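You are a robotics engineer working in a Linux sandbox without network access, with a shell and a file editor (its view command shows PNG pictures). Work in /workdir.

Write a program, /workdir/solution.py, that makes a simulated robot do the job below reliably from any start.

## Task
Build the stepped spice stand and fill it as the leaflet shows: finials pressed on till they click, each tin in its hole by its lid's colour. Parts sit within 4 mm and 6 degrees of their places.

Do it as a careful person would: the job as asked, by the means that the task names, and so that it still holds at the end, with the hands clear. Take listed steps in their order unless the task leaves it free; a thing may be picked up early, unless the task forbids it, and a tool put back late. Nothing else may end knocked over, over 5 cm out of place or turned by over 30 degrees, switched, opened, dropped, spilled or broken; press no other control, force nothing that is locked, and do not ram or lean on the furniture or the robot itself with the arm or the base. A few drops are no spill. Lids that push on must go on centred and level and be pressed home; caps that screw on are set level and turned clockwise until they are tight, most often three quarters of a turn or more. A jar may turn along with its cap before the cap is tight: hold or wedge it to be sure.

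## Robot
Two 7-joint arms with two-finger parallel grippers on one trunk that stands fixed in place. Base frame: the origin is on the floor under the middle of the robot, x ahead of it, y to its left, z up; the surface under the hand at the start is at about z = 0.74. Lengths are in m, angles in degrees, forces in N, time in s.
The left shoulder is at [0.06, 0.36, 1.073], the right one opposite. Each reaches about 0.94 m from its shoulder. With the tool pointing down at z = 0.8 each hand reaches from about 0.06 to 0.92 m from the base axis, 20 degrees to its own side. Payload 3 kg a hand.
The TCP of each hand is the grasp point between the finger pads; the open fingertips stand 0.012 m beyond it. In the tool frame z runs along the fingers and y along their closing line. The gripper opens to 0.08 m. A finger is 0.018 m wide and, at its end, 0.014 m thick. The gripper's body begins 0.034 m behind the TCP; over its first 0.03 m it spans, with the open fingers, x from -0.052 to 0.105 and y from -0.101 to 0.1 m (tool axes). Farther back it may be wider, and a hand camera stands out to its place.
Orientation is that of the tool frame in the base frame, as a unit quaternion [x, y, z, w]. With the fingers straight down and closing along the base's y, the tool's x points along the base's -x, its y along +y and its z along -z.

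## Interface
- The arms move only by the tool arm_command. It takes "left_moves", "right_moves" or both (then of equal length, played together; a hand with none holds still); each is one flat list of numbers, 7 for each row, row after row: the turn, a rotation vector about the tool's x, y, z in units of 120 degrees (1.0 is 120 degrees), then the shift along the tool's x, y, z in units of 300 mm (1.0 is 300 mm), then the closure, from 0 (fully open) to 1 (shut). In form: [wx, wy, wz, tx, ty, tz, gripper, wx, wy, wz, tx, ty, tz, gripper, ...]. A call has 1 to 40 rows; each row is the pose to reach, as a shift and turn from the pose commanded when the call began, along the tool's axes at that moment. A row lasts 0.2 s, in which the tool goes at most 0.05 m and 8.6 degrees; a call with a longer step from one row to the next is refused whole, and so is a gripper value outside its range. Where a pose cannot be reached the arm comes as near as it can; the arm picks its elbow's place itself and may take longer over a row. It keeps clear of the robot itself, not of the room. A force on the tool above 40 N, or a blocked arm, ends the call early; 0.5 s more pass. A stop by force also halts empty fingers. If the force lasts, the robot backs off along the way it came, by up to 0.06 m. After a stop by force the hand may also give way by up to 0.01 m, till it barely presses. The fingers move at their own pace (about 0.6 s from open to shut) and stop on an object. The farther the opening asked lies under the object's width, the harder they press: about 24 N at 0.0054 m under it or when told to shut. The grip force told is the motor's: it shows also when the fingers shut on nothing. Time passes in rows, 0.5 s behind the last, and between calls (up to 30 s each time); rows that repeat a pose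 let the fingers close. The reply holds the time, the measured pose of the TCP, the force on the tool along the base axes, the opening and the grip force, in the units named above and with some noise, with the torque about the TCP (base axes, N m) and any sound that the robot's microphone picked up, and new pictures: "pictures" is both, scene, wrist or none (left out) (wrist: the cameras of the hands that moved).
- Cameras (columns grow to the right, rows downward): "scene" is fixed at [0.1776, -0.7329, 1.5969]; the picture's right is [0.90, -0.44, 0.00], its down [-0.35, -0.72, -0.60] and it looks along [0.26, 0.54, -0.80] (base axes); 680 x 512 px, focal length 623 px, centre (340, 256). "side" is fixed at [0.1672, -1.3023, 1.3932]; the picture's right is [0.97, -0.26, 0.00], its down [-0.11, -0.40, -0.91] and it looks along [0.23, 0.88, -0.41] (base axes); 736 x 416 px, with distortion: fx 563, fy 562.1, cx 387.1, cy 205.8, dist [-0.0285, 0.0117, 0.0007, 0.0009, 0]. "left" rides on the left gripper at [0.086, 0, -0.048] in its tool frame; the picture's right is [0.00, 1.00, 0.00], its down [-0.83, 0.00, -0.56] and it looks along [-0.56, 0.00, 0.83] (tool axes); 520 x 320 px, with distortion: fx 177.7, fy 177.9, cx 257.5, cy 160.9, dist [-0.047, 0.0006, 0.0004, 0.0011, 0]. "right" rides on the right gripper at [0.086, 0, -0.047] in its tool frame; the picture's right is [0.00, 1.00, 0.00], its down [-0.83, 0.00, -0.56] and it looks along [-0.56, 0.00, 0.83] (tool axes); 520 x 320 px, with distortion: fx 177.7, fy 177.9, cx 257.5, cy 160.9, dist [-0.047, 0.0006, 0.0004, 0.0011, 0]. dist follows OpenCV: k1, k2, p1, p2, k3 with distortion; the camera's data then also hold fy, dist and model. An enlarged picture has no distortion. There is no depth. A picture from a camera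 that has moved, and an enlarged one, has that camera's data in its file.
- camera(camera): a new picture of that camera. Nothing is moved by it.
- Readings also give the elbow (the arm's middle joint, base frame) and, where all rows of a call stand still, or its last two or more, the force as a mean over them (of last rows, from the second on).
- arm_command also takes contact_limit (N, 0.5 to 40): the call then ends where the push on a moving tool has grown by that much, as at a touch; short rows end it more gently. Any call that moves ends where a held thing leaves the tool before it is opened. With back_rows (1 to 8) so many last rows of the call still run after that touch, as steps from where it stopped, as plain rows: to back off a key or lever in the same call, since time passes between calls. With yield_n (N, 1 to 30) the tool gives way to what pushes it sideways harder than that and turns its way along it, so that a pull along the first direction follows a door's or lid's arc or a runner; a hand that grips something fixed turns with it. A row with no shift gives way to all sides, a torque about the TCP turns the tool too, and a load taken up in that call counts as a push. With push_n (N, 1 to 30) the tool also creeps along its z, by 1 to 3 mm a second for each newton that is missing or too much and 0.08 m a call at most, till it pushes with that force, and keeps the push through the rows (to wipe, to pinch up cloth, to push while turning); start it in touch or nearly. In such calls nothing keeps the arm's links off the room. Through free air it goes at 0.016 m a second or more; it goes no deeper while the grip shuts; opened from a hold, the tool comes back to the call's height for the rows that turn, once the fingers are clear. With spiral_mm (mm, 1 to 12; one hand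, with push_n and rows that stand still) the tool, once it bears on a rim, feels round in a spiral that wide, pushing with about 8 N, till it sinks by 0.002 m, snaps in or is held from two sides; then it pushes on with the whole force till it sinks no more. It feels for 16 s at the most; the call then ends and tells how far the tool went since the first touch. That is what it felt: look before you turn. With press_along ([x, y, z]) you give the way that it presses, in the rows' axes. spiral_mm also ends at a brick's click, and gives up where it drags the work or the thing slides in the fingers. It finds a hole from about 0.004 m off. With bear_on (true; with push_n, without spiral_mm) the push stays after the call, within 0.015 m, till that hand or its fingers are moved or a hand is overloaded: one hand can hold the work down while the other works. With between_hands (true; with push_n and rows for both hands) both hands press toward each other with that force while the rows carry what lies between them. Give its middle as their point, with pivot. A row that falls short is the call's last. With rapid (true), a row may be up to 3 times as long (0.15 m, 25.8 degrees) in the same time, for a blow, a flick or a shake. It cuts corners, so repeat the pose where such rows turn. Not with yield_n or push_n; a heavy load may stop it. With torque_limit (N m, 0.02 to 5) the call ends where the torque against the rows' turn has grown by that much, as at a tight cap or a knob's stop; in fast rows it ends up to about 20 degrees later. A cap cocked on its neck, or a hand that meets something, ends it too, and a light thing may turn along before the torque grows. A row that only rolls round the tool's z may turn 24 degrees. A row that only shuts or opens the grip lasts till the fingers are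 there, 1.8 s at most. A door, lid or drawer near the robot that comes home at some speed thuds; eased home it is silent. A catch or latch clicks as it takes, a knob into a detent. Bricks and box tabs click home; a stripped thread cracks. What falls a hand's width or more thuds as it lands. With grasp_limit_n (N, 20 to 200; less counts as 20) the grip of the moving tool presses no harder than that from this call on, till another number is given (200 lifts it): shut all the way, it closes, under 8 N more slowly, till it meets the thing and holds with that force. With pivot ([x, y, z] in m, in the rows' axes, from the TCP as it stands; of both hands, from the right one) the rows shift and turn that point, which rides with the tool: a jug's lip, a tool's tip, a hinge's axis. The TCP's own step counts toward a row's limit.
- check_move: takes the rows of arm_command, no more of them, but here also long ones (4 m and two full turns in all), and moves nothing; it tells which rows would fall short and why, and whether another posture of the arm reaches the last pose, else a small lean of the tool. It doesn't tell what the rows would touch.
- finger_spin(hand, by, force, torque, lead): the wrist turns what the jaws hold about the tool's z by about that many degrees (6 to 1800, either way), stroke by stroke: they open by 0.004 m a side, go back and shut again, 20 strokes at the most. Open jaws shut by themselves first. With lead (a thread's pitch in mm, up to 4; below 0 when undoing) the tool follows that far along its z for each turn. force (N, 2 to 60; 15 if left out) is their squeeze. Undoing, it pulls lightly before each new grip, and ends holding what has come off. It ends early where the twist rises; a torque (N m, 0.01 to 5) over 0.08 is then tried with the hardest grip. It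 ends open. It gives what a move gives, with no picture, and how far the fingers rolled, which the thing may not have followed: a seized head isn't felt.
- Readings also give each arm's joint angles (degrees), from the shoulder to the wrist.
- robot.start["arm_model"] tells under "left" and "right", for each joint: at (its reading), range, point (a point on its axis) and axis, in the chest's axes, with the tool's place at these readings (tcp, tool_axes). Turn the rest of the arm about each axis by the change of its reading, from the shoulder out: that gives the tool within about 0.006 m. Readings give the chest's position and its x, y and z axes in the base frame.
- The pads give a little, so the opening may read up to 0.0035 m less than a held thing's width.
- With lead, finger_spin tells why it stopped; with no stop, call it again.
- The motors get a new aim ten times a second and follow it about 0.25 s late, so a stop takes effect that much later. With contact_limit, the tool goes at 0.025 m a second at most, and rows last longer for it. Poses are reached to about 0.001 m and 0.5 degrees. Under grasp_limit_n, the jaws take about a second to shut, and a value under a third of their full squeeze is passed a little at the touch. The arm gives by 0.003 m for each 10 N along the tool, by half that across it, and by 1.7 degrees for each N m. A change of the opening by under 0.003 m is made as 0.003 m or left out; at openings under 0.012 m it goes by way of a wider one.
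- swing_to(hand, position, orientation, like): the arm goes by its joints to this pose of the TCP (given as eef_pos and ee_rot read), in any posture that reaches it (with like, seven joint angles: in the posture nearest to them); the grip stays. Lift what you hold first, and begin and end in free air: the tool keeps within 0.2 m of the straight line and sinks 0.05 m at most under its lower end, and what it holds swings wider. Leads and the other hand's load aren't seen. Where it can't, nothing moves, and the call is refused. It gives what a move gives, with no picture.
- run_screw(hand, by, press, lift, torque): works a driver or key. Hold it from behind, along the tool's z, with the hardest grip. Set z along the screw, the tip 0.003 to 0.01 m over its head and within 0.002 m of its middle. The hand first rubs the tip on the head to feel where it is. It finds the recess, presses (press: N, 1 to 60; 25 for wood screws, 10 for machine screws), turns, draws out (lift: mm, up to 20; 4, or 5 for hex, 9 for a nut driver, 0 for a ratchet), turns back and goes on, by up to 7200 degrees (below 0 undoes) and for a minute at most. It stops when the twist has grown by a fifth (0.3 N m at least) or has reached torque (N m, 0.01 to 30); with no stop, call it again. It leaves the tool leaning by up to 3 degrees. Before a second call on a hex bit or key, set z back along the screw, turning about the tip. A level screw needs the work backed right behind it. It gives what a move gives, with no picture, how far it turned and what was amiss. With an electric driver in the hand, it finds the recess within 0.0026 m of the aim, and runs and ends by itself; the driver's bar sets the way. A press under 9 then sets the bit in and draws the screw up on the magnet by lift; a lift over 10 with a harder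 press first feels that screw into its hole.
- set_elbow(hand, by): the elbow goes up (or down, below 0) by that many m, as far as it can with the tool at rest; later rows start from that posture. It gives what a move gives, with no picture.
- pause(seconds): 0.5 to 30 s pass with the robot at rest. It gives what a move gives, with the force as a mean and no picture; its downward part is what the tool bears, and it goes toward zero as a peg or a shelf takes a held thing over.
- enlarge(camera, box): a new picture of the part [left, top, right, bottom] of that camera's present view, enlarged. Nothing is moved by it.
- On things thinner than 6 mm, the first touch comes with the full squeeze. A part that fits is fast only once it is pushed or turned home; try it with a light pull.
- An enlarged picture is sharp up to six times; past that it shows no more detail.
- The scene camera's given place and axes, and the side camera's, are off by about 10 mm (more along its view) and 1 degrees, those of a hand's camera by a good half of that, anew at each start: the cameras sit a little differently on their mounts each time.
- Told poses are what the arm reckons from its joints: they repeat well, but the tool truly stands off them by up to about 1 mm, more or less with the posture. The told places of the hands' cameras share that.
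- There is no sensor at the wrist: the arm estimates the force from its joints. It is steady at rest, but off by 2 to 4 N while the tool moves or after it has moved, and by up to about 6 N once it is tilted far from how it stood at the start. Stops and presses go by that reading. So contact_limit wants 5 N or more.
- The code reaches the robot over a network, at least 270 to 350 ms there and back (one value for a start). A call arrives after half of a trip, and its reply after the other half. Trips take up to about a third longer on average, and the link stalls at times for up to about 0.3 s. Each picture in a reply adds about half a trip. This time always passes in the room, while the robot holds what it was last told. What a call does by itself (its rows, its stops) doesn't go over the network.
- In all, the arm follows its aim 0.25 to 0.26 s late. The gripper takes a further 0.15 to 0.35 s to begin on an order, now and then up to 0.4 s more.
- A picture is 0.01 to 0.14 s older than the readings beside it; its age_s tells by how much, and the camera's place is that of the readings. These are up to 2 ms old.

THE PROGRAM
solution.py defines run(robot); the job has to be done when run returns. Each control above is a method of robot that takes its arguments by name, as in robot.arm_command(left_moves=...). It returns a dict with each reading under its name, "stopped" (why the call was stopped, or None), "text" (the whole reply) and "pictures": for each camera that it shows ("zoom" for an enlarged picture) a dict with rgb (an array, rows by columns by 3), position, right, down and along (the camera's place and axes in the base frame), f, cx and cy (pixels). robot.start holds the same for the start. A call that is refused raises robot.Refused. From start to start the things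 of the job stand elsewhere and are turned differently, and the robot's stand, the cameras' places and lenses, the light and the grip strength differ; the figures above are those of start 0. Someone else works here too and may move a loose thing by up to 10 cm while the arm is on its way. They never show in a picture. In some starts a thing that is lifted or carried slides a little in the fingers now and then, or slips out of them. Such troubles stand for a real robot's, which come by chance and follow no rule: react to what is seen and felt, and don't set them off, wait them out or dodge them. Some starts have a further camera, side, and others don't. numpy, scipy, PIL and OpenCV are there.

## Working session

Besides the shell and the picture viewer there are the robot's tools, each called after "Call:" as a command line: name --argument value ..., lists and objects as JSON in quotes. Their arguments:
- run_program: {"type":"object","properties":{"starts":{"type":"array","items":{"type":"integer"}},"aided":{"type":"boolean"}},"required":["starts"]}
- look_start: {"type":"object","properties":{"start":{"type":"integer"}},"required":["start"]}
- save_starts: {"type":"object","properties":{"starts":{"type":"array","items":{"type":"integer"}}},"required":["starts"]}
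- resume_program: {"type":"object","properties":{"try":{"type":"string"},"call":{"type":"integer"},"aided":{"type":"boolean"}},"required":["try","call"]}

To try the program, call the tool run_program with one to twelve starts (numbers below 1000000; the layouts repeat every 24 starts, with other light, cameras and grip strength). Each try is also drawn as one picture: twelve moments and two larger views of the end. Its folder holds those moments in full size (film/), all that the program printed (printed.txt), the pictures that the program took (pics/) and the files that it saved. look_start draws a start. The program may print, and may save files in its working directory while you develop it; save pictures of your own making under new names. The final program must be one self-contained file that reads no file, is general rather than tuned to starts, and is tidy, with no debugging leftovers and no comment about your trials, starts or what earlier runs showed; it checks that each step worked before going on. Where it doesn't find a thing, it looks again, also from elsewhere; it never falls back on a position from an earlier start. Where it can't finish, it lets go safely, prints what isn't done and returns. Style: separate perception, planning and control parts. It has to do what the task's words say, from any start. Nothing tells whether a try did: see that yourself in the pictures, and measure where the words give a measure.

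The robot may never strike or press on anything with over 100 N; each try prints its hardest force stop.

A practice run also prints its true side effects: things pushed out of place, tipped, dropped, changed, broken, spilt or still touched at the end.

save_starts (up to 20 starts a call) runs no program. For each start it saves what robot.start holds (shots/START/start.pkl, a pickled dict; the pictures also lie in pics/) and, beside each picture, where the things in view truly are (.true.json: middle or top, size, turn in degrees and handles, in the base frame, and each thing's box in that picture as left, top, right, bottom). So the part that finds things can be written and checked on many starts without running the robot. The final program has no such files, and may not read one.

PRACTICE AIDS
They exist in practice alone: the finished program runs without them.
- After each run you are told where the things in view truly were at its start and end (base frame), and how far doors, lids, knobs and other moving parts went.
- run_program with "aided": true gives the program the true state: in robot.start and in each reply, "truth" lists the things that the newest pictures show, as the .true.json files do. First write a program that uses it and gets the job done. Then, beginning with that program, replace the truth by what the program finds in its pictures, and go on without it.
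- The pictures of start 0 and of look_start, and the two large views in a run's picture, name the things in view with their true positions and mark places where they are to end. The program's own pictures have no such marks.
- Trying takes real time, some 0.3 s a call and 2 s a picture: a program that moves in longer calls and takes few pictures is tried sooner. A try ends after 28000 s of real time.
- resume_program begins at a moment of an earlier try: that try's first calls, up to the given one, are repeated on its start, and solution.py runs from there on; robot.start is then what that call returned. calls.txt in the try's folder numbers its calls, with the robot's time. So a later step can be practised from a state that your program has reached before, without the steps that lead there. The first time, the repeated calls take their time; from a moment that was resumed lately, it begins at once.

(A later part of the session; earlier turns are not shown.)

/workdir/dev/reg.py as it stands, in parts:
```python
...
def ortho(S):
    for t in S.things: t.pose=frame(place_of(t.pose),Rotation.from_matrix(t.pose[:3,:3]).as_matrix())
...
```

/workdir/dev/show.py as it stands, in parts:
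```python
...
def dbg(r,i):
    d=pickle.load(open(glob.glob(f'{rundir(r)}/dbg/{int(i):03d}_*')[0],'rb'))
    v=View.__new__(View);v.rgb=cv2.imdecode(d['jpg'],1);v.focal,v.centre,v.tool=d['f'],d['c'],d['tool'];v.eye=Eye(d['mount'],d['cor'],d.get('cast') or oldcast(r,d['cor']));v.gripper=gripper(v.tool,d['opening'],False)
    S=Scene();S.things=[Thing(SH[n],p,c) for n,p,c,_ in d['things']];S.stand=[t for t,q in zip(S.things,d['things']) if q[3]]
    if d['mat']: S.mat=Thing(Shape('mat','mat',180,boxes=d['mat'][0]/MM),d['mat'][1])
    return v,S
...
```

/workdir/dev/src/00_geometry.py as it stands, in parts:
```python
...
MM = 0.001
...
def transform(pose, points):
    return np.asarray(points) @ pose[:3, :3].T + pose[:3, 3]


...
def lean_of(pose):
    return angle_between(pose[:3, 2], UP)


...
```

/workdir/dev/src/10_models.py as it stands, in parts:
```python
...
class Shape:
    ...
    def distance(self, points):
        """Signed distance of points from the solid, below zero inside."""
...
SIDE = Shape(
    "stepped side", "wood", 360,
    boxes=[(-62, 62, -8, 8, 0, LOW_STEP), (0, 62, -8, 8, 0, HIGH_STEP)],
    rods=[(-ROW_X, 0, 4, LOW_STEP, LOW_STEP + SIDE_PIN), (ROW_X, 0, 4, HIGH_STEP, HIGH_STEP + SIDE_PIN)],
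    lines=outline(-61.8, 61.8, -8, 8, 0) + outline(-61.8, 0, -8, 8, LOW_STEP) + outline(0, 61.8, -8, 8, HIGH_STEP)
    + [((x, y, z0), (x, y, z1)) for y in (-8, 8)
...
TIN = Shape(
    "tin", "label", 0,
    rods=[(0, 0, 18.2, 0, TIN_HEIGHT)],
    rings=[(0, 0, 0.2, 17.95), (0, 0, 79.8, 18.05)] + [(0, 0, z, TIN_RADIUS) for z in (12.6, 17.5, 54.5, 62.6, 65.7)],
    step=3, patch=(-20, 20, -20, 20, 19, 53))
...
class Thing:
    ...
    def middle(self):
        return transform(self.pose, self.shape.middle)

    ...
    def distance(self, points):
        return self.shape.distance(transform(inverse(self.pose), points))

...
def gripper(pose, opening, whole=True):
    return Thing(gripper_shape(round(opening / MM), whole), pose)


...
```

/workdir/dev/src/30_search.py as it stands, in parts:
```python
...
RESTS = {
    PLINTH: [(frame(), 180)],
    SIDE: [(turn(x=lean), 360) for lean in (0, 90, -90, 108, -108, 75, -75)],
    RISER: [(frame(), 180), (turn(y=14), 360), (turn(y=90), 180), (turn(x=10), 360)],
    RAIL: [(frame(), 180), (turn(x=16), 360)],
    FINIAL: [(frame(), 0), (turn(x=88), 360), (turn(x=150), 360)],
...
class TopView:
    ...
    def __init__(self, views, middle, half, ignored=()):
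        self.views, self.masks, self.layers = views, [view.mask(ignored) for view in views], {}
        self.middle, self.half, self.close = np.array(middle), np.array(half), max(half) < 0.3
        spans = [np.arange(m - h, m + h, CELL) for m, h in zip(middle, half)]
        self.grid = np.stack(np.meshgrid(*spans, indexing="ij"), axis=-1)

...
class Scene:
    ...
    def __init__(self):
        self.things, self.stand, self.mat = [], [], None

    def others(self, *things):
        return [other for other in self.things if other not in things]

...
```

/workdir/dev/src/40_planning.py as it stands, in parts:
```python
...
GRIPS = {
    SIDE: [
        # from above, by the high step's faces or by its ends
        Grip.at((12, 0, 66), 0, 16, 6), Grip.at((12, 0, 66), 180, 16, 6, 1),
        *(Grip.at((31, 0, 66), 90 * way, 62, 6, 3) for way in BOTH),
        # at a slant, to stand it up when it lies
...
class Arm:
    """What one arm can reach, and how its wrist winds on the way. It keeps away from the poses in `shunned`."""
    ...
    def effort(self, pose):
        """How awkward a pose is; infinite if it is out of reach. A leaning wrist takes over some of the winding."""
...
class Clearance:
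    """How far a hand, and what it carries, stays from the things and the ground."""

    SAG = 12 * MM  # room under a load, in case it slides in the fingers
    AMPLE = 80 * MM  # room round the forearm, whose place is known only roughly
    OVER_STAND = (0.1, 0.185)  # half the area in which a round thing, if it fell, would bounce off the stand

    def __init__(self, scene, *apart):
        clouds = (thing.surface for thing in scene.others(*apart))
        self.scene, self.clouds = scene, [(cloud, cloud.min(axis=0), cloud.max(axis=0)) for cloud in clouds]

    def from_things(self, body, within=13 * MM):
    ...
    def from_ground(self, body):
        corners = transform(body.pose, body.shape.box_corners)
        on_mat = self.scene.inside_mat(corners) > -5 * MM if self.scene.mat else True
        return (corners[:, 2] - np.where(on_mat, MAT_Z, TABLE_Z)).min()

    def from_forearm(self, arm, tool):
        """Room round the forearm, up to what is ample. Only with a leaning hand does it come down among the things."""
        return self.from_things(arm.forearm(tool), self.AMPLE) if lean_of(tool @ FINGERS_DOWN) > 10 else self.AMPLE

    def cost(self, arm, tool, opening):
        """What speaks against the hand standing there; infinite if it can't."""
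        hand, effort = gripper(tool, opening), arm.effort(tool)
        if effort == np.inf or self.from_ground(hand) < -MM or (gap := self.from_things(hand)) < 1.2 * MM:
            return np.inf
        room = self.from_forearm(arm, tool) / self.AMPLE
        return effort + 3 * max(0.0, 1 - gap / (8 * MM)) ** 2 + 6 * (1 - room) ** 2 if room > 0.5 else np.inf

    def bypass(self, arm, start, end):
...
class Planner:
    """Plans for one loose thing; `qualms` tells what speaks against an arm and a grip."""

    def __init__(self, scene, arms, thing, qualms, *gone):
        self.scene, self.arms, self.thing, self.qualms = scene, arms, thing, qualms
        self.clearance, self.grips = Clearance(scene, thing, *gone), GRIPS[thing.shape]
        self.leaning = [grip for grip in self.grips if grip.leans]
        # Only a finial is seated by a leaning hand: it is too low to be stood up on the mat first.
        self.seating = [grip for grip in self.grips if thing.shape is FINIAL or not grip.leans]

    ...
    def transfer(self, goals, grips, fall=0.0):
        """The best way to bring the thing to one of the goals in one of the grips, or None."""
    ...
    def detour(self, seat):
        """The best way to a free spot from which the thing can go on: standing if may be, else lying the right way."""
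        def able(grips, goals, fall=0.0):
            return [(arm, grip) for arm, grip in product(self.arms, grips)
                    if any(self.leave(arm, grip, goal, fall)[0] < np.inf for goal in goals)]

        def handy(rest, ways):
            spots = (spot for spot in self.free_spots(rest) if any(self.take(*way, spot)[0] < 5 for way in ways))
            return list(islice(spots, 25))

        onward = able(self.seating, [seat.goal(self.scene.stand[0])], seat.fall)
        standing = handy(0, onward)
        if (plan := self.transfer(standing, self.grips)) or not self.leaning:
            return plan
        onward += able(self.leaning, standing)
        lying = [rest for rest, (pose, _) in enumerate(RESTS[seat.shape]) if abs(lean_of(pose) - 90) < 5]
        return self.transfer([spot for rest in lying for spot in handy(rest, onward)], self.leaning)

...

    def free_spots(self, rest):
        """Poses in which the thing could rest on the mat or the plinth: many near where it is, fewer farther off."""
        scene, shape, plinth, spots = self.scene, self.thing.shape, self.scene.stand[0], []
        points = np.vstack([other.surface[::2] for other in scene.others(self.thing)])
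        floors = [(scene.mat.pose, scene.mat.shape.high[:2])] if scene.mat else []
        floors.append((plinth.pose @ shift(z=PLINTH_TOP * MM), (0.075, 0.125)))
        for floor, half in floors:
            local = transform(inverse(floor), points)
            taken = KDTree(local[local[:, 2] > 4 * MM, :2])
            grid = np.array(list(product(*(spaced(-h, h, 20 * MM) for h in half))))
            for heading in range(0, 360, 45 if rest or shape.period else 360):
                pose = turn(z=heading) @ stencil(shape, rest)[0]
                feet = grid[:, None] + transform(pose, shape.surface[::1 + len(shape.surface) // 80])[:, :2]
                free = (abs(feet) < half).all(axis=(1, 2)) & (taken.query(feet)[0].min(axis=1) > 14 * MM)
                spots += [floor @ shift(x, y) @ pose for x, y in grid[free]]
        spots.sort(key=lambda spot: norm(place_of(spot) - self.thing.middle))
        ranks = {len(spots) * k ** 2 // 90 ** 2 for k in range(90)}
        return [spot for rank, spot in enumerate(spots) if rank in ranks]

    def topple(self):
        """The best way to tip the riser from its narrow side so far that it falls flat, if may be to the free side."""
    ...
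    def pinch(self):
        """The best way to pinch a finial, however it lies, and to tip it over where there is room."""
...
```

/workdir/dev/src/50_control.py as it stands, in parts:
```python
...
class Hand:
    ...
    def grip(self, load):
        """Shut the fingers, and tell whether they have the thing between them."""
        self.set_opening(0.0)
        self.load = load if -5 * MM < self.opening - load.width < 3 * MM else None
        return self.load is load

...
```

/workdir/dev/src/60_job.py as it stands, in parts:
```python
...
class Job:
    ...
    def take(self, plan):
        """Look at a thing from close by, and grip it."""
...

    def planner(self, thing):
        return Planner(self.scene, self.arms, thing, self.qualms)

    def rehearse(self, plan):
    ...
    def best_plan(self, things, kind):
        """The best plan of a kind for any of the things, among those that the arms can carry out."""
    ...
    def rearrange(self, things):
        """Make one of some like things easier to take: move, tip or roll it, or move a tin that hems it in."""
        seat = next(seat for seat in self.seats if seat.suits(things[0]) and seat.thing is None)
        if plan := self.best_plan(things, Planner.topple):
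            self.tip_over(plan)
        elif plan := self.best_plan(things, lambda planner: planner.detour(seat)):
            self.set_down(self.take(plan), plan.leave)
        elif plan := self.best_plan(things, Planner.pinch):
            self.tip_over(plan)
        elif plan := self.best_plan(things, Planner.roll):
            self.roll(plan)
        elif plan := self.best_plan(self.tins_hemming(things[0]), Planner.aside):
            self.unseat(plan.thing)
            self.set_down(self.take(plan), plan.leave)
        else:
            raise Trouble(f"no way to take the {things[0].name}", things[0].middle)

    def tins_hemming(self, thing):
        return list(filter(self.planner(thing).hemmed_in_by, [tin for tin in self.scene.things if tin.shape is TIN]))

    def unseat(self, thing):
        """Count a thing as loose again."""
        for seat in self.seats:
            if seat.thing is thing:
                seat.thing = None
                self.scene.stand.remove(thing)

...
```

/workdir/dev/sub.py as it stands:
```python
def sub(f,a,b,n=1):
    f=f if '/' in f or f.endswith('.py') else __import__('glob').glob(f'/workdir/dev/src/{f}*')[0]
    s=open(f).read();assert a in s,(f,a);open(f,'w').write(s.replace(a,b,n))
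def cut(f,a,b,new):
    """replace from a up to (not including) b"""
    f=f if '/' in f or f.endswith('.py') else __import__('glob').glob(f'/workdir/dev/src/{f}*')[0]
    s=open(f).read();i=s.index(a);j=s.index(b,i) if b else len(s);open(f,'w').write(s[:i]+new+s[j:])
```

```bash
cd /workdir/dev; cat src/10_models.py; cat reg.py; python3 show.py 070_start95 22
```

```text
# ======================================================================================
# Models of the things (their figures in millimetres)
# ======================================================================================

def spaced(low, high, step):
    """The middles of equal pieces of a span, none longer than `step`."""
    count = max(1, int(np.ceil((high - low) / step)))
    return low + (np.arange(count) + 0.5) * (high - low) / count


def outline(x0, x1, y0, y1, z):
    corners = [(x0, y0, z), (x1, y0, z), (x1, y1, z), (x0, y1, z)]
    return list(zip(corners, corners[1:] + corners[:1]))


def box_edges(x0, x1, y0, y1, z0, z1):
    uprights = [((x, y, z0), (x, y, z1)) for x in (x0, x1) for y in (y0, y1)]
    return outline(x0, x1, y0, y1, z0) + outline(x0, x1, y0, y1, z1) + uprights


class Shape:
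    """A rigid thing: the solids that it fills and the edges that a camera sees on it.

    boxes and slots: (x0, x1, y0, y1, z0, z1); rods and bores: upright (x, y, radius, z0, z1);
    balls: (z, radius); lines: pairs of points; rings: level circles (x, y, z, radius).
    `period` is the turn about z after which it looks the same, 0 for a round thing.
    `skin` names its colour, which it has all over or within the box `patch`.
    """

    def __init__(self, name, skin, period, boxes=(), rods=(), balls=(), slots=(), bores=(), lines=(), rings=(),
                 step=4.0, patch=(-999, 999) * 3):
        self.name, self.skin, self.period, self.step = name, skin, period, step * MM
        self.boxes, self.rods, self.balls, self.slots, self.bores, self.lines, self.rings, self.patch = (
            np.array(items, float) * MM for items in (boxes, rods, balls, slots, bores, lines, rings, patch))
        ends = [(b[0::2], b[1::2]) for b in self.boxes]
        ends += [((x - r, y - r, z0), (x + r, y + r, z1)) for x, y, r, z0, z1 in self.rods]
        ends += [((-r, -r, z - r), (r, r, z + r)) for z, r in self.balls]
        self.low, self.high = np.min(ends, axis=(0, 1)), np.max(ends, axis=(0, 1))
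        self.middle = (self.low + self.high) / 2
        self.radius = norm(self.high - self.low) / 2
        self.corners = np.array(list(product(*zip(self.low, self.high))))
        self.box_corners = np.array([corner for low, high in ends for corner in product(*zip(low, high))])

    @cached_property
    def creases(self):
        """Points and directions along the edges that don't depend on the viewpoint."""
        points, ways = [np.empty((0, 3))], [np.empty((0, 3))]
        for a, b in self.lines:
            along = spaced(0, norm(b - a), self.step)[:, None]
            points.append(a + along * unit(b - a))
            ways.append(np.tile(unit(b - a), (len(along), 1)))
        for x, y, z, r in self.rings:
            t = spaced(0, 2 * np.pi, min(self.step / r, 0.5))
            points.append(np.c_[x + r * np.cos(t), y + r * np.sin(t), np.full(len(t), z)])
            ways.append(np.c_[-np.sin(t), np.cos(t), 0 * t])
        return np.vstack(points), np.vstack(ways)

    def contour(self, eye):
        """Points and directions along all edges and outlines as seen from `eye`, hidden or not."""
        points, ways = [self.creases[0]], [self.creases[1]]
        for x, y, r, z0, z1 in self.rods:
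            offset = eye[:2] - (x, y)
            if norm(offset) > 1.5 * r:
                z = spaced(z0, z1, min(self.step, 2.5 * MM))
                for t in np.radians(bearing(offset)) + np.arccos(r / norm(offset)) * np.array([1, -1]):
                    points.append(np.c_[0 * z + x + r * np.cos(t), 0 * z + y + r * np.sin(t), z])
                    ways.append(np.tile(UP, (len(z), 1)))
        for z, r in self.balls:
            sight = eye - z * UP
            near = min(r / norm(sight), 0.9)
            a = unit(np.cross(sight, [0.3, 0.9, 0.1]))
            b = np.cross(unit(sight), a)
            t = spaced(0, 2 * np.pi, self.step / r)[:, None]
            rim = z * UP + r * near * unit(sight) + r * np.sqrt(1 - near ** 2) * (np.cos(t) * a + np.sin(t) * b)
            free = ~self.hides(rim, 2 * rim - eye, 0.3 * MM)
            points.append(rim[free])
            ways.append((np.cos(t) * b - np.sin(t) * a)[free])
        return np.vstack(points), np.vstack(ways)

    @cached_property
    def surface(self):
        """Points spread over the outside."""
        step, points = 1.5 * self.step, []
        for box in self.boxes:
            spans = [spaced(box[2 * i], box[2 * i + 1], step) for i in range(3)]
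            for i in range(3):
                points += product(*spans[:i], box[2 * i:2 * i + 2], *spans[i + 1:])
        for x, y, r, z0, z1 in self.rods:
            circle = [(np.cos(t), np.sin(t)) for t in spaced(0, 2 * np.pi, min(step / r, 1.0))]
            points += [(x + r * c, y + r * s, z) for c, s in circle for z in spaced(z0, z1, step)]
            points += [(x + k * r * c, y + k * r * s, z) for c, s in circle for k in (0.4, 0.8) for z in (z0, z1)]
        for z, r in self.balls:
            points += list(z * UP + r * unit(np.array(list(product(spaced(-1, 1, 0.5), repeat=3)))))
        points = np.array(points)
        return points[np.abs(self.distance(points)) < 0.2 * MM]

    @cached_property
    def bulk(self):
        """Points over the outside and, at half height, inside."""
        core = np.vstack([self.surface[::4] * (1, 1, 0) + self.middle * UP, self.middle])
        return np.vstack([self.surface, core[self.distance(core) < -3 * MM]])

    @cached_property
    def skin_points(self):
        points = self.surface[((self.surface >= self.patch[0::2]) & (self.surface <= self.patch[1::2])).all(axis=1)]
        return np.random.default_rng(0).permutation(points)[:300]

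    def distance(self, points):
        """Signed distance of points from the solid, below zero inside."""
        def outside(excess):
            return norm(np.maximum(excess, 0)) + np.minimum(excess.max(axis=1), 0)

        def from_box(box):
            return outside(np.maximum(box[0::2] - points, points - box[1::2]))

        def from_rod(rod):
            x, y, r, z0, z1 = rod
            return outside(np.c_[norm(points[:, :2] - (x, y)) - r, np.maximum(z0 - points[:, 2], points[:, 2] - z1)])

        solids = [*map(from_box, self.boxes), *map(from_rod, self.rods)]
        solids += [norm(points - z * UP) - r for z, r in self.balls]
        hollows = [*map(from_box, self.slots), *map(from_rod, self.bores)]
        return np.max([np.min(solids, axis=0)] + [-gap for gap in hollows], axis=0)

    def hides(self, points, eye, shrink):
        """Which points lie behind the solid, taken `shrink` smaller all round, as seen from `eye`."""
        rays = eye - points + 1e-12
        hidden = np.zeros(len(points), bool)

        def crosses(enter, leave):
            return (enter < leave) & (leave > 0) & (enter < 1)

        def through_round(offset, ray, r):
            a, b = (ray * ray).sum(axis=1), (offset * ray).sum(axis=1)
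            root = np.sqrt(np.maximum(b * b - a * ((offset * offset).sum(axis=1) - r * r), 0))
            return (-b - root) / a, (-b + root) / a

        for box in self.boxes:
            t0, t1 = (box[0::2] + shrink - points) / rays, (box[1::2] - shrink - points) / rays
            hidden |= crosses(np.minimum(t0, t1).max(axis=1), np.maximum(t0, t1).min(axis=1))
        for x, y, r, z0, z1 in self.rods:
            enter, leave = through_round(points[:, :2] - (x, y), rays[:, :2], r - shrink)
            t0, t1 = (z0 + shrink - points[:, 2]) / rays[:, 2], (z1 - shrink - points[:, 2]) / rays[:, 2]
            hidden |= crosses(np.maximum(enter, np.minimum(t0, t1)), np.minimum(leave, np.maximum(t0, t1)))
        for z, r in self.balls:
            hidden |= crosses(*through_round(points - z * UP, rays, r - shrink))
        return hidden


# The stand's frame: origin under the plinth's middle, x towards the high step, y along the rails.
PLINTH_TOP, SLOT_FLOOR, SLOT_Y, ROW_X, RISER_PIN_Y, RISER_PIN = 20, 8, 137, 31, 76.5, 14
LOW_STEP, HIGH_STEP, SIDE_PIN, RISER_HEIGHT, RAIL_HEIGHT, TIN_HEIGHT = 42, 77, 18, 35, 9, 80
HOLE_YS = (102, 51, 0, -51, -102)
FINIAL_BALL, FINIAL_HEIGHT, TIN_RADIUS = 14, 23.5, 18.3
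TABLE_Z, MAT_Z, FINGERTIPS = 0.740, 0.752, 0.012

PLINTH = Shape(
    "plinth", "wood", 360,
    boxes=[(-75, 75, -160, 160, 0, PLINTH_TOP)],
    rods=[(ROW_X, y, 4, PLINTH_TOP, PLINTH_TOP + RISER_PIN) for y in (-RISER_PIN_Y, RISER_PIN_Y)],
    slots=[(-62.8, 62.8, y - 8.8, y + 8.8, SLOT_FLOOR, 50) for y in (-SLOT_Y, SLOT_Y)],
    lines=box_edges(-75, 75, -160, 160, 0, PLINTH_TOP)
    + [line for y in (-SLOT_Y, SLOT_Y) for line in outline(-62.8, 62.8, y - 8.8, y + 8.8, PLINTH_TOP)],
    rings=[(ROW_X, y, PLINTH_TOP + RISER_PIN - 0.3, 3.8) for y in (-RISER_PIN_Y, RISER_PIN_Y)], step=5)

SIDE = Shape(
    "stepped side", "wood", 360,
    boxes=[(-62, 62, -8, 8, 0, LOW_STEP), (0, 62, -8, 8, 0, HIGH_STEP)],
    rods=[(-ROW_X, 0, 4, LOW_STEP, LOW_STEP + SIDE_PIN), (ROW_X, 0, 4, HIGH_STEP, HIGH_STEP + SIDE_PIN)],
    lines=outline(-61.8, 61.8, -8, 8, 0) + outline(-61.8, 0, -8, 8, LOW_STEP) + outline(0, 61.8, -8, 8, HIGH_STEP)
    + [((x, y, z0), (x, y, z1)) for y in (-8, 8)
       for x, z0, z1 in ((-61.8, 0, LOW_STEP), (0, LOW_STEP, HIGH_STEP), (61.8, 0, HIGH_STEP))],
    rings=[(-ROW_X, 0, LOW_STEP + SIDE_PIN - 0.4, 3.9), (ROW_X, 0, HIGH_STEP + SIDE_PIN - 0.4, 3.9)], step=3)

RISER = Shape(
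    "riser block", "wood", 180,
    boxes=[(-28, 28, -126, 126, 0, RISER_HEIGHT)],
    bores=[(0, y, 4.6, -20, 60) for y in (-RISER_PIN_Y, RISER_PIN_Y)],
    lines=box_edges(-28, 28, -126, 126, 0, RISER_HEIGHT),
    rings=[(0, y, z, 4.6) for y in (-RISER_PIN_Y, RISER_PIN_Y) for z in (0, RISER_HEIGHT)])

RAIL_HOLES = [(y, 19) for y in HOLE_YS] + [(-SLOT_Y, 4.55), (SLOT_Y, 4.55)]
RAIL = Shape(
    "holed rail", "wood", 180,
    boxes=[(-28, 28, -149, 149, 0, RAIL_HEIGHT)],
    bores=[(0, y, r, -30, 40) for y, r in RAIL_HOLES],
    lines=box_edges(-28, 28, -149, 149, 0, RAIL_HEIGHT),
    rings=[(0, y, z, r) for y, r in RAIL_HOLES for z in (0, RAIL_HEIGHT)])

FINIAL = Shape(
    "finial", "dark wood", 0,
    rods=[(0, 0, 8.7, 0, 10)], balls=[(FINIAL_BALL, 9.5)], bores=[(0, 0, 4.45, -9, 3)],
    rings=[(0, 0, 0, 8.7), (0, 0, 0, 4.45)], step=1.5, patch=(-7, 7, -7, 7, -1, 30))

TIN = Shape(
    "tin", "label", 0,
    rods=[(0, 0, 18.2, 0, TIN_HEIGHT)],
    rings=[(0, 0, 0.2, 17.95), (0, 0, 79.8, 18.05)] + [(0, 0, z, TIN_RADIUS) for z in (12.6, 17.5, 54.5, 62.6, 65.7)],
    step=3, patch=(-20, 20, -20, 20, 19, 53))

# The leaflet's frame lies in the middle of its picture of the stand from above, which is drawn to this scale.
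DRAWN = 0.457
LEAFLET = Shape(
    "leaflet", "wood", 360,
    boxes=[(-48, 249, -109, 311, -7, 0)],
    lines=outline(*DRAWN * np.array([-75, 75, -160, 160]), 0),
    rings=[(DRAWN * x, DRAWN * y, 0, DRAWN * TIN_RADIUS) for x in (-ROW_X, ROW_X) for y in HOLE_YS],
    step=4, patch=(-32, 32, -71, 71, -1, 1))


@dataclass(eq=False)
class Thing:
    shape: Shape
    pose: np.ndarray
    colour: str = ""

    @property
    def name(self):
        return f"{self.colour} {self.shape.name}".strip()

    @property
    def middle(self):
        return transform(self.pose, self.shape.middle)

    @property
    def corners(self):
        return transform(self.pose, self.shape.corners)

    @property
    def surface(self):
        return transform(self.pose, self.shape.surface)

    def distance(self, points):
        return self.shape.distance(transform(inverse(self.pose), points))

    def hides(self, points, eye, shrink):
        back = inverse(self.pose)
        return self.shape.hides(transform(back, points), transform(back, eye), shrink)

    def near(self, other):
        """Whether the two are close enough that they might touch."""
        return norm(self.middle - other.middle) < self.shape.radius + other.shape.radius

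    def lies_over(self, other):
        """Whether some of this thing is in the other or above it."""
        return self is not other and other.hides(self.surface, other.middle - 100 * UP, 3 * MM).any()


@cache
def gripper_shape(opening_mm, whole):
    """The hand in its tool frame: body and fingers and, if `whole`, also plug, camera and wrist."""
    boxes = [(-22, 22, -103, 103, -45, -34), (-31, 31, -104, 104, -125, -45)]
    if whole:
        boxes += [(-55, -30, -17, 17, -100, -40), (68, 110, -16, 16, -82, -36), (30, 70, -8, 8, -105, -70),
                  (-48, 48, -48, 48, -230, -105)]
    for x, inner, outer, z0, z1 in ((9, 0, 15, -6, 12), (10, 0, 20, -12, -6), (12, 8, 27, -34, -12)):
        a, b = opening_mm / 2 + inner, opening_mm / 2 + outer
        boxes += [(-x, x, a, b, z0, z1), (-x, x, -b, -a, z0, z1)]
    return Shape("gripper", "", 360, boxes=boxes)


def gripper(pose, opening, whole=True):
    return Thing(gripper_shape(round(opening / MM), whole), pose)


# The forearm's end: z along the axis of the sixth joint, whose housing stands out to one side, x towards the elbow.
FOREARM = Shape("forearm", "", 360, rods=[(0, 0, 55, -56, 125)], boxes=[(0, 150, -40, 40, -40, 125)])
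UPPER_ARM_LENGTH, FOREARM_LENGTH, FOREARM_KINK, WRIST_BACK, WRIST_ASIDE = 0.3266, 0.3928, 12.1, 0.207, 0.088

"""reg.py out [pattern] : redo saved inspections in which something was missing"""
from show import *
import re,os,ast
def ortho(S):
    for t in S.things: t.pose=frame(place_of(t.pose),Rotation.from_matrix(t.pose[:3,:3]).as_matrix())
def cases(pat):
    for d in sorted(sum((glob.glob('/workdir/runs/'+p) for p in pat.split(',')),[])):
        if not os.path.exists(d+'/trace.txt'): continue
        blank=0
        for l in open(d+'/trace.txt'):
            m=re.search(r'INSPECT \[(.*?)\] gone (\[.*?\]) new (\[.*\]) missing (\{.*\}) #(\d+)',l)
            if not m: continue
            new=ast.literal_eval(m[3]);miss=ast.literal_eval(m[4]);blank=0 if new or not miss else blank+1
            if new or (miss and blank<=1): yield os.path.basename(d),int(m[5]),np.array(m[1].split(),float),new,miss
def redo(run,i,spot,new):
    V=[dbg(run,k)[0] for k in range(i,i+3)];S=dbg(run,i)[1];ortho(S)
    for n,p,_ in new: S.things.remove(min((t for t in S.things if t.name==n),key=lambda t:norm(t.middle*1e3-p)))
    b=list(S.things);top=TopView(V,spot,(0.19,0.22))
    for sh in S.KIT: S.find(sh,top)
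    S.name_tins(V)
    return V,S,[t for t in S.things if t not in b]
if __name__=='__main__':
    C=list(cases(sys.argv[2]));k,n=map(int,sys.argv[3].split('/')) if len(sys.argv)>3 else (0,1)
    with open(sys.argv[1],'w') as f:
        for run,i,spot,new,miss in C[k::n]:
            t0=time.time();V,S,got=redo(run,i,spot,new)
            same=len(got)==len(new) and all(any(t.name==a and norm(t.middle*1e3-p)<4 for a,p,_ in new) for t in got)
            print(run,i,'same' if same else 'DIFF',f'{time.time()-t0:.0f}s',[(t.name,(t.middle*1e3).round().tolist(),round(lean_of(t.pose)),round(float(credit(t,V,S.things)),2)) for t in got],'' if same else ('was',new),miss or '',file=f,flush=True)
```

View /tmp/a.png

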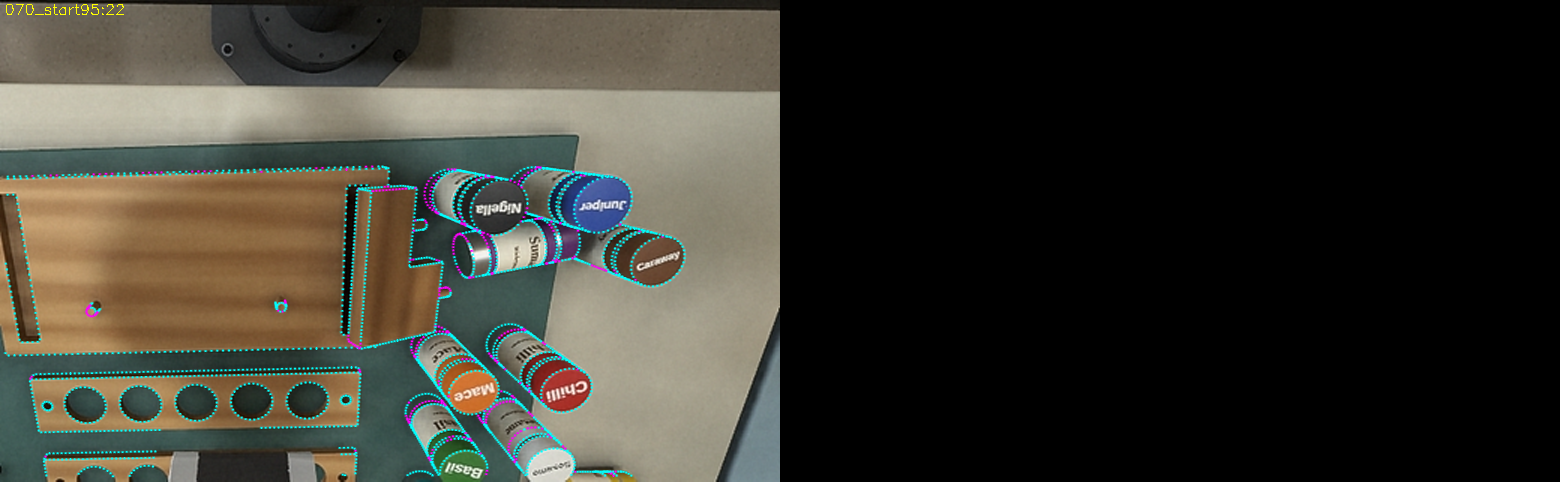

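```bash
cd /workdir/dev; cat > /tmp/x.py <<'EOF'
from reg import *
v,S=dbg('070_start95',26); ortho(S)
arms=[Arm(n,(0,0,1.073)) for n in ('right','left')]
for t in S.things: print(t.name,(t.middle*1e3).round(),round(lean_of(t.pose)))
side=[t for t in S.things if t.shape is SIDE and t.middle[1]>-.1][0]
tins=[t for t in S.things if t.shape is TIN]
q=lambda a,g:0
P=Planner(S,arms,side,q,*tins)
for arm in arms:
    for k,g in enumerate(P.grips):
        c,tool=P.take(arm,g,side.pose)
        if arm.effort(tool)<np.inf:
            h=gripper(tool,g.wide)
            print(arm.name,k,round(c,2),[(t.name,round(h.distance(t.surface).min()*1e3)) for t in S.others(side) if h.distance(t.surface).min()<5e-3], round(P.clearance.from_ground(h)*1e3,1))
EOF
./py /tmp/x.py; cat mc.py; cat resume.py x_f2.py x_go.py
```

```text
plinth [ 376. -199.  769.] 0
leaflet [793. -90. 876.] 61
holed rail [ 509. -194.  757.] 0
holed rail [ 595. -190.  757.] 0
stepped side [ 376. -449.  800.] 0
riser block [ 464. -526.  769.] 0
orange tin [451.  17. 793.] 1
blue tin [313.  80. 792.] 0
red tin [449.  85. 792.] 1
brown tin [354. 136. 780.] 0
white tin [516.  87. 792.] 0
teal tin [606.  24. 793.] 0
black tin [315.  13. 793.] 0
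green tin [519.  20. 793.] 1
yellow tin [606. 188. 758.] 90
finial [ 464. -396.  764.] 0
finial [ 530. -466.  764.] 0
finial [ 592. -397.  765.] 0
finial [ 629. -447.  765.] 0
stepped side [370. -20. 773.] 113
purple tin [356.  65. 770.] 90
right 6 0.16 [('orange tin', -20), ('black tin', -22), ('green tin', -3)] 8.4
right 10 3.68 [('blue tin', -7), ('black tin', -9), ('purple tin', -5)] 8.4
right 11 3.65 [('orange tin', 4), ('blue tin', -7), ('black tin', -9), ('purple tin', -5)] 8.4
right 14 3.72 [('blue tin', -25), ('black tin', -25), ('purple tin', -1)] 7.7
right 15 3.62 [('blue tin', -25), ('black tin', -25), ('purple tin', -1)] 7.7
left 7 0.16 [('orange tin', -20), ('black tin', -22), ('green tin', -3)] 8.4
left 10 3.77 [('blue tin', -7), ('black tin', -9), ('purple tin', -5)] 8.4
left 11 3.57 [('orange tin', 4), ('blue tin', -7), ('black tin', -9), ('purple tin', -5)] 8.4
left 14 3.81 [('blue tin', -25), ('black tin', -25), ('purple tin', -1)] 7.7
left 15 3.54 [('blue tin', -25), ('black tin', -25), ('purple tin', -1)] 7.7
"""mc.py shape n: planner coverage for things lying at random"""
from show import *
import re,os
arms=[Arm(n,(0,0,1.073)) for n in('right','left')]
q=lambda a,g:0
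rng=np.random.default_rng(int(sys.argv[3]) if len(sys.argv)>3 else 0)
def first_id(run,pat):
    for l in open(rundir(run)+'/trace.txt'):
        m=re.search(pat+r'.*#(\d+)',l)
        if m: return m[1]
def solve(S,t,seat,depth=0):
    P=Planner(S,arms,t,q)
    if P.to_seat(seat): return 'direct'
    if depth>2: return 'LOOP'
    p=P.detour(seat)
    if p: t.pose=p.leave@inverse(p.grip.pose);return f'r{int(lean_of(t.pose)>45)}>'+solve(S,t,seat,depth+1)
    p=P.roll()
    if p: t.pose=p.leave@inverse(p.take)@t.pose;return 'roll>'+solve(S,t,seat,depth+1)
    return 'NONE'
kind=sys.argv[1];sh={'tin':TIN,'side':SIDE,'finial':FINIAL,'utin':TIN}[kind];out={};T=0
for i in range(int(sys.argv[2])):
    run=os.path.basename(rng.choice(glob.glob('/workdir/runs/018_*')));seats=stand_seats(list(LIDS))
    seat=rng.choice([s for s in seats if s.shape is sh])
    seat.guides=();k=seats.index(seat);ids=[re.search(r'#(\d+)',l)[1] for l in open(rundir(run)+'/trace.txt') if 'SEATED' in l]
    v,S=dbg(run,ids[k]);t=min(S.loose(sh),key=lambda t:norm(t.middle-transform(S.stand[0].pose@seat.pose,sh.middle)));S.things.remove(t)
    for _ in range(200):
        p=place_of(S.stand[0].pose)+(rng.uniform(-.1,.1 if sh is SIDE else .3),rng.uniform(-.35,.2) if sh is not TIN else rng.uniform(-.2,.45),0);ins=S.inside_mat(p)[0]
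        p[2]=MAT_Z if ins>0 else TABLE_Z
        if sh is SIDE and S.stand[0].distance((p+(0,0,.01))[None])[0]<0: p[2]+=.0205
        if -.03<ins<0 or ins<-.08: continue
        t.pose=frame(p)@turn(z=rng.uniform(0,360))@stencil(sh,0 if kind=='utin' else rng.integers(1,len(RESTS[sh])))[0]
        if S.has_room(t,.1*MM) and S.may_rest(t,p[2]): break
    S.things.append(t);rel=(t.middle-place_of(S.stand[0].pose));h=bearing(t.pose[:3,2]);gap=Clearance(S,t).from_things(t,.05);t0=time.time();r=solve(S,t,seat);out[r]=out.get(r,0)+1
    T=max(T,time.time()-t0)
    if 'NONE' in r or 'LOOP' in r: print(run,seat.name,rel,'hd',round(h),'gap',round(gap*1e3),r,round(time.time()-t0))
print(out,T)


def restore(robot,run,i,extra=()):
    """a Job in the state of dbg picture i of a run"""
    import glob
    d=pickle.load(open(glob.glob(f'/workdir/runs/{run}/dbg/{i:03d}_*')[0],'rb'));st=int(run.split('start')[1].split('_')[0])
    s0=pickle.load(open(f'/workdir/shots/{st}/start.pkl','rb'));sp=Spy(robot);sp.start=s0;j=_J[0]=Job(sp)
    now=sp.pause(seconds=.5)
    for n,h in j.hands.items():
        h.read(now);h.aim=Aim(h.pose);h.closure=1-h.opening/.08
        if 'casts' in d: h.eye.cast=d['casts'][n]
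        if 'eyes' in d: h.eye.mount,h.eye.correction=d['eyes'][n]
        elif np.allclose(h.eye.mount,d['mount'],atol=1e-6): h.eye.correction=d['cor']
    j.out={n for n,h in j.hands.items() if abs(h.pose[1,3])<.5 or h.pose[2,3]<1.05}
    S=j.scene;S.things=[Thing(SH[n],p,c) for n,p,c,_ in d['things']];S.stand=[t for t in S.things if t.shape is PLINTH]
    S.mat=Thing(Shape('mat','mat',180,boxes=d['mat'][0]/MM),d['mat'][1]);j.seats=stand_seats(list(LIDS))
    for seat in j.seats:
        for t in S.loose(seat.shape):
            if norm(place_of(t.pose)-place_of(j.plinth.pose@seat.pose))<.004: seat.thing=t;S.stand.append(t)
    return j


def run(robot):
    r,i,spot,names=CASE
    j=restore(robot,r,i);S=j.scene
    for t in S.things: t.pose=frame(place_of(t.pose),Rotation.from_matrix(t.pose[:3,:3]).as_matrix())
    j.ATTEMPTS=3
    try:
        j.inspect(np.array(spot))
        for s in j.seats:
            if s.name in names and not s.thing: j.fill(s);print(s.name,bool(s.thing))
        j.withdraw()
    except Exception as e: say(traceback.format_exc());print('EXC',repr(e))


# ---- experiment: go on from a slip; CASES: start -> (run, dbg id of the trouble, seats to fill) ----
def run(robot):
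    st=int(os.getcwd().split('start')[-1].split('_')[0]);r,i,upto=CASES[st]
    j=restore(robot,r,i);S=j.scene
    for t in S.things: t.pose=frame(place_of(t.pose),Rotation.from_matrix(t.pose[:3,:3]).as_matrix())
    t=max(S.loose(*S.PARTS),key=lambda t:t.middle[2]);S.things.remove(t)
    if upto: j.seats=[s for s in j.seats if s.name in upto or s.thing]
    j.survey=lambda:j.inspect(t.middle)
    if upto and st==0: S.KIT={**S.KIT,TIN:9}
    if 'riser' in upto: j.check_tins=lambda:0
    try: j.run()
    except Exception as e: say(traceback.format_exc());print('EXC',repr(e))
```

```bash
cd /workdir/dev; rm -rf src_v8; cp -r src src_v8; cat > /tmp/x.py <<'EOF'
from sub import *
sub('40','''    """How far a hand, and what it carries, stays from the things and the ground."""
''','''    """How far a hand, and what it carries, stays from the things and the ground. `movable` ones only add to a cost."""
''')
sub('40','''    def __init__(self, scene, *apart):
        clouds = (thing.surface for thing in scene.others(*apart))
        self.scene, self.clouds = scene, [(cloud, cloud.min(axis=0), cloud.max(axis=0)) for cloud in clouds]
''','''    def __init__(self, scene, *apart, movable=()):
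        clouds = (thing.surface for thing in scene.others(*apart, *movable))
        self.clouds = [(cloud, cloud.min(axis=0), cloud.max(axis=0)) for cloud in clouds]
        self.scene, self.movable = scene, movable

    def in_the_way(self, body):
        return [thing for thing in self.movable if body.distance(thing.surface).min() < 2 * MM]
''')
sub('40','''        room = self.from_forearm(arm, tool) / self.AMPLE
        return effort + 3 * max(0.0, 1 - gap / (8 * MM)) ** 2 + 6 * (1 - room) ** 2 if room > 0.5 else np.inf
''','''        room, tight = self.from_forearm(arm, tool) / self.AMPLE, max(0.0, 1 - gap / (8 * MM))
        return effort + 3 * tight ** 2 + 6 * (1 - room) ** 2 + 8 * len(self.in_the_way(hand)) if room > 0.5 else np.inf
''')
sub('40','''    def __init__(self, scene, arms, thing, qualms, *gone):''','''    def __init__(self, scene, arms, thing, qualms, movable=()):''')
sub('40','''Clearance(scene, thing, *gone), GRIPS''','''Clearance(scene, thing, movable=movable), GRIPS''')
sub('40','''        self.leaning = [grip for grip in self.grips if grip.leans]
''','''        self.leaning = [grip for grip in self.grips if grip.leans]
        self.lying = [rest for rest, (pose, _) in enumerate(RESTS[thing.shape]) if abs(lean_of(pose) - 90) < 5]
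''')
cut('40','''        lying = [rest for rest, (pose, _) in enumerate(RESTS[seat.shape])''','''    def free_spots(self, rest):''','''        return self.transfer([spot for rest in self.lying for spot in handy(rest, onward)], self.leaning)

    def aside(self, hand):
        """The best way to a free spot that leaves room for a hand: standing if may be, else lying."""
        def spots(*rests):
            return [spot for rest in rests for spot in self.free_spots(rest)
                    if hand.distance(transform(spot, self.thing.shape.surface)).min() > 40 * MM]

        return self.transfer(spots(0), self.grips) or self.transfer(spots(*self.lying), self.leaning)

''')
sub('60','''    def planner(self, thing):
        return Planner(self.scene, self.arms, thing, self.qualms)
''','''    def planner(self, thing, movable=()):
        return Planner(self.scene, self.arms, thing, self.qualms, movable)
''')
sub('60','''self.best_plan(self.tins_hemming(things[0]), Planner.aside):''','''self.clearing(things[0], seat):''')
cut('60','''    def tins_hemming(self, thing):''','''    def unseat(self, thing):''','''    def clearing(self, thing, seat):
        """A plan to move one of the tins aside that keep the hand from a thing, where these are fewest."""
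        movable = [tin for tin in self.scene.others(thing) if tin.shape is TIN]
        while True:
            planner = self.planner(thing, movable)
            wish = planner.topple() or planner.detour(seat) or planner.pinch()
            hand = wish and gripper(wish.take, wish.grip.wide)
            if not (tins := hand and planner.clearance.in_the_way(hand)):
                return None
            if plan := self.best_plan(tins, lambda other: other.aside(hand)):
                return plan
            movable = [tin for tin in movable if tin not in tins]

''')
EOF
./py /tmp/x.py; cat sub.py; cat show.py | head -40; grep -n "def others" -A4 src/30_search.py; grep -n "RESTS" -A14 src/30_search.py | head -50
```

```text
def sub(f,a,b,n=1):
    f=f if '/' in f or f.endswith('.py') else __import__('glob').glob(f'/workdir/dev/src/{f}*')[0]
    s=open(f).read();assert a in s,(f,a);open(f,'w').write(s.replace(a,b,n))
def cut(f,a,b,new):
    """replace from a up to (not including) b"""
    f=f if '/' in f or f.endswith('.py') else __import__('glob').glob(f'/workdir/dev/src/{f}*')[0]
    s=open(f).read();i=s.index(a);j=s.index(b,i) if b else len(s);open(f,'w').write(s[:i]+new+s[j:])
"""show.py run ids... : overlay of saved beliefs"""
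from off import *
SH={s.name:s for s in(PLINTH,SIDE,RISER,RAIL,FINIAL,TIN,LEAFLET)}
def rundir(r): return sorted(glob.glob(f'/workdir/runs/{r}' if '_' in str(r) else f'/workdir/runs/*_start{r}'))[-1]
_C={}
def oldcast(r,cor):
    """casts for runs saved before they were measured"""
    if r not in _C:
        _C[r]=[];ids=sorted(int(p.split('/')[-1][:3]) for p in glob.glob(f'{rundir(r)}/dbg/*survey*'));G={}
        for i in ids: v,S=dbg(r,i);G.setdefault(v.eye.correction.tobytes(),[]).append(v)
        _C[r]=[(V[0].eye.correction,colour_cast(S.stand[0],V)) for V in G.values()]
    return next((c for k,c in _C[r] if np.allclose(k,cor)),(0.,0.,0.))
def dbg(r,i):
    d=pickle.load(open(glob.glob(f'{rundir(r)}/dbg/{int(i):03d}_*')[0],'rb'))
    v=View.__new__(View);v.rgb=cv2.imdecode(d['jpg'],1);v.focal,v.centre,v.tool=d['f'],d['c'],d['tool'];v.eye=Eye(d['mount'],d['cor'],d.get('cast') or oldcast(r,d['cor']));v.gripper=gripper(v.tool,d['opening'],False)
    S=Scene();S.things=[Thing(SH[n],p,c) for n,p,c,_ in d['things']];S.stand=[t for t,q in zip(S.things,d['things']) if q[3]]
    if d['mat']: S.mat=Thing(Shape('mat','mat',180,boxes=d['mat'][0]/MM),d['mat'][1])
    return v,S
if __name__=='__main__':
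    ims=[];r=sys.argv[1];args=sys.argv[2:]
    for a in args:
        if ':' in a: r,a=a.split(':')
        v,S=dbg(r,a.rstrip('r'));im=draw(v,[] if a.endswith('r') else S.things,1.5 if len(args)<5 else 1);cv2.putText(im,f'{r}:{a}',(4,14),0,.5,(255,255,0));ims.append(im)
    mont(ims,2 if len(args)<5 else 3,'/tmp/a.png')
241:    def others(self, *things):
242-        return [other for other in self.things if other not in things]
243-
244-    def loose(self, *shapes):
245-        return [thing for thing in self.others(*self.stand) if thing.shape in shapes]
25:RESTS = {
26-    PLINTH: [(frame(), 180)],
27-    SIDE: [(turn(x=lean), 360) for lean in (0, 90, -90, 108, -108, 75, -75)],
28-    RISER: [(frame(), 180), (turn(y=14), 360), (turn(y=90), 180), (turn(x=10), 360)],
29-    RAIL: [(frame(), 180), (turn(x=16), 360)],
30-    FINIAL: [(frame(), 0), (turn(x=88), 360), (turn(x=150), 360)],
31-    TIN: [(frame(), 0)] + [(turn(x=lean), 360) for lean in (90, 68, 45, 22)],
32-    LEAFLET: [(turn(y=-60), 90)],
33-}
34-
35-
36-def likeness(tints, skin):
37-    middle, spread = SKINS[skin]
38-    return 1 / (1 + norm((tints - np.float32(middle)) / np.float32(spread)) ** 6)
39-
--
119:    thing = Thing(shape, RESTS[shape][rest][0] @ frame(-shape.creases[0].mean(axis=0)))
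120-    thing.pose = shift(z=-thing.surface[:, 2].min()) @ thing.pose
121-    eye = np.array([0.001, 0.002, 10.0])
122-    points, ways = shape.contour(transform(inverse(thing.pose), eye))
123-    points, ways = transform(thing.pose, points), ways @ thing.pose[:3, :3].T
124-    gaps = points[None] - points[:, None]
125-    covered = ((norm(gaps[..., :2]) < 0.7 * shape.step + 0.8 * MM) & (gaps[..., 2] > 4 * MM)).any(axis=1)
126-    keep = ~covered & ~thing.hides(points, eye, 0.4 * MM) & (abs(ways[:, 2]) < 0.8)
127-    points, bearings = points[keep], np.degrees(np.arctan2(ways[keep, 1], ways[keep, 0]))
128-    skin = transform(thing.pose, shape.skin_points)
129-    skin = skin[~thing.hides(skin + MM * UP, eye, 0.1 * MM) & (thing.distance(skin + MM * UP) > 0.3 * MM)]
130-    few = np.random.default_rng(0).permutation(len(points))[:64]
131-    return thing.pose, points[few], bearings[few], skin[:20]
132-
133-
--
182:        span = RESTS[shape][rest][1]
183-        headings = spaced(-span / 2, span / 2, min(np.degrees(1.6 * CELL / norm(points[:, :2]).max()), 15))
184-        best, which = np.zeros(self.grid.shape[:2], np.float32), np.zeros(self.grid.shape[:2])
185-        lengthwise = abs(wrap(bearings, 180)) < 45
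186-        for heading in headings:
187-            ways = np.round((bearings + heading) * WAYS / 180).astype(int) % WAYS
188-            maps = [self.layer(ground + p[2])[0][k] for p, k in zip(points, ways)]
189-            offsets = transform(turn(z=heading), points)
190-            along, across = (self.gather(compress(maps, part), offsets[part]) for part in (lengthwise, ~lengthwise))
191-            if shape.period:
192-                score = across + (along - across) * lengthwise.mean()
193-            else:  # both have to show, or any long edge would pass for a lying tin
194-                score = np.sqrt(np.maximum(along, 0) * np.maximum(across, 0))
195-            if len(skin):
196-                maps = [self.layer(ground + p[2])[1][shape.skin] for p in skin]
--
345:        for rest in range(len(RESTS[shape])):
346-            patience = len(doubtful) + (24 if top.close else 4 + self.missing(shape))
```

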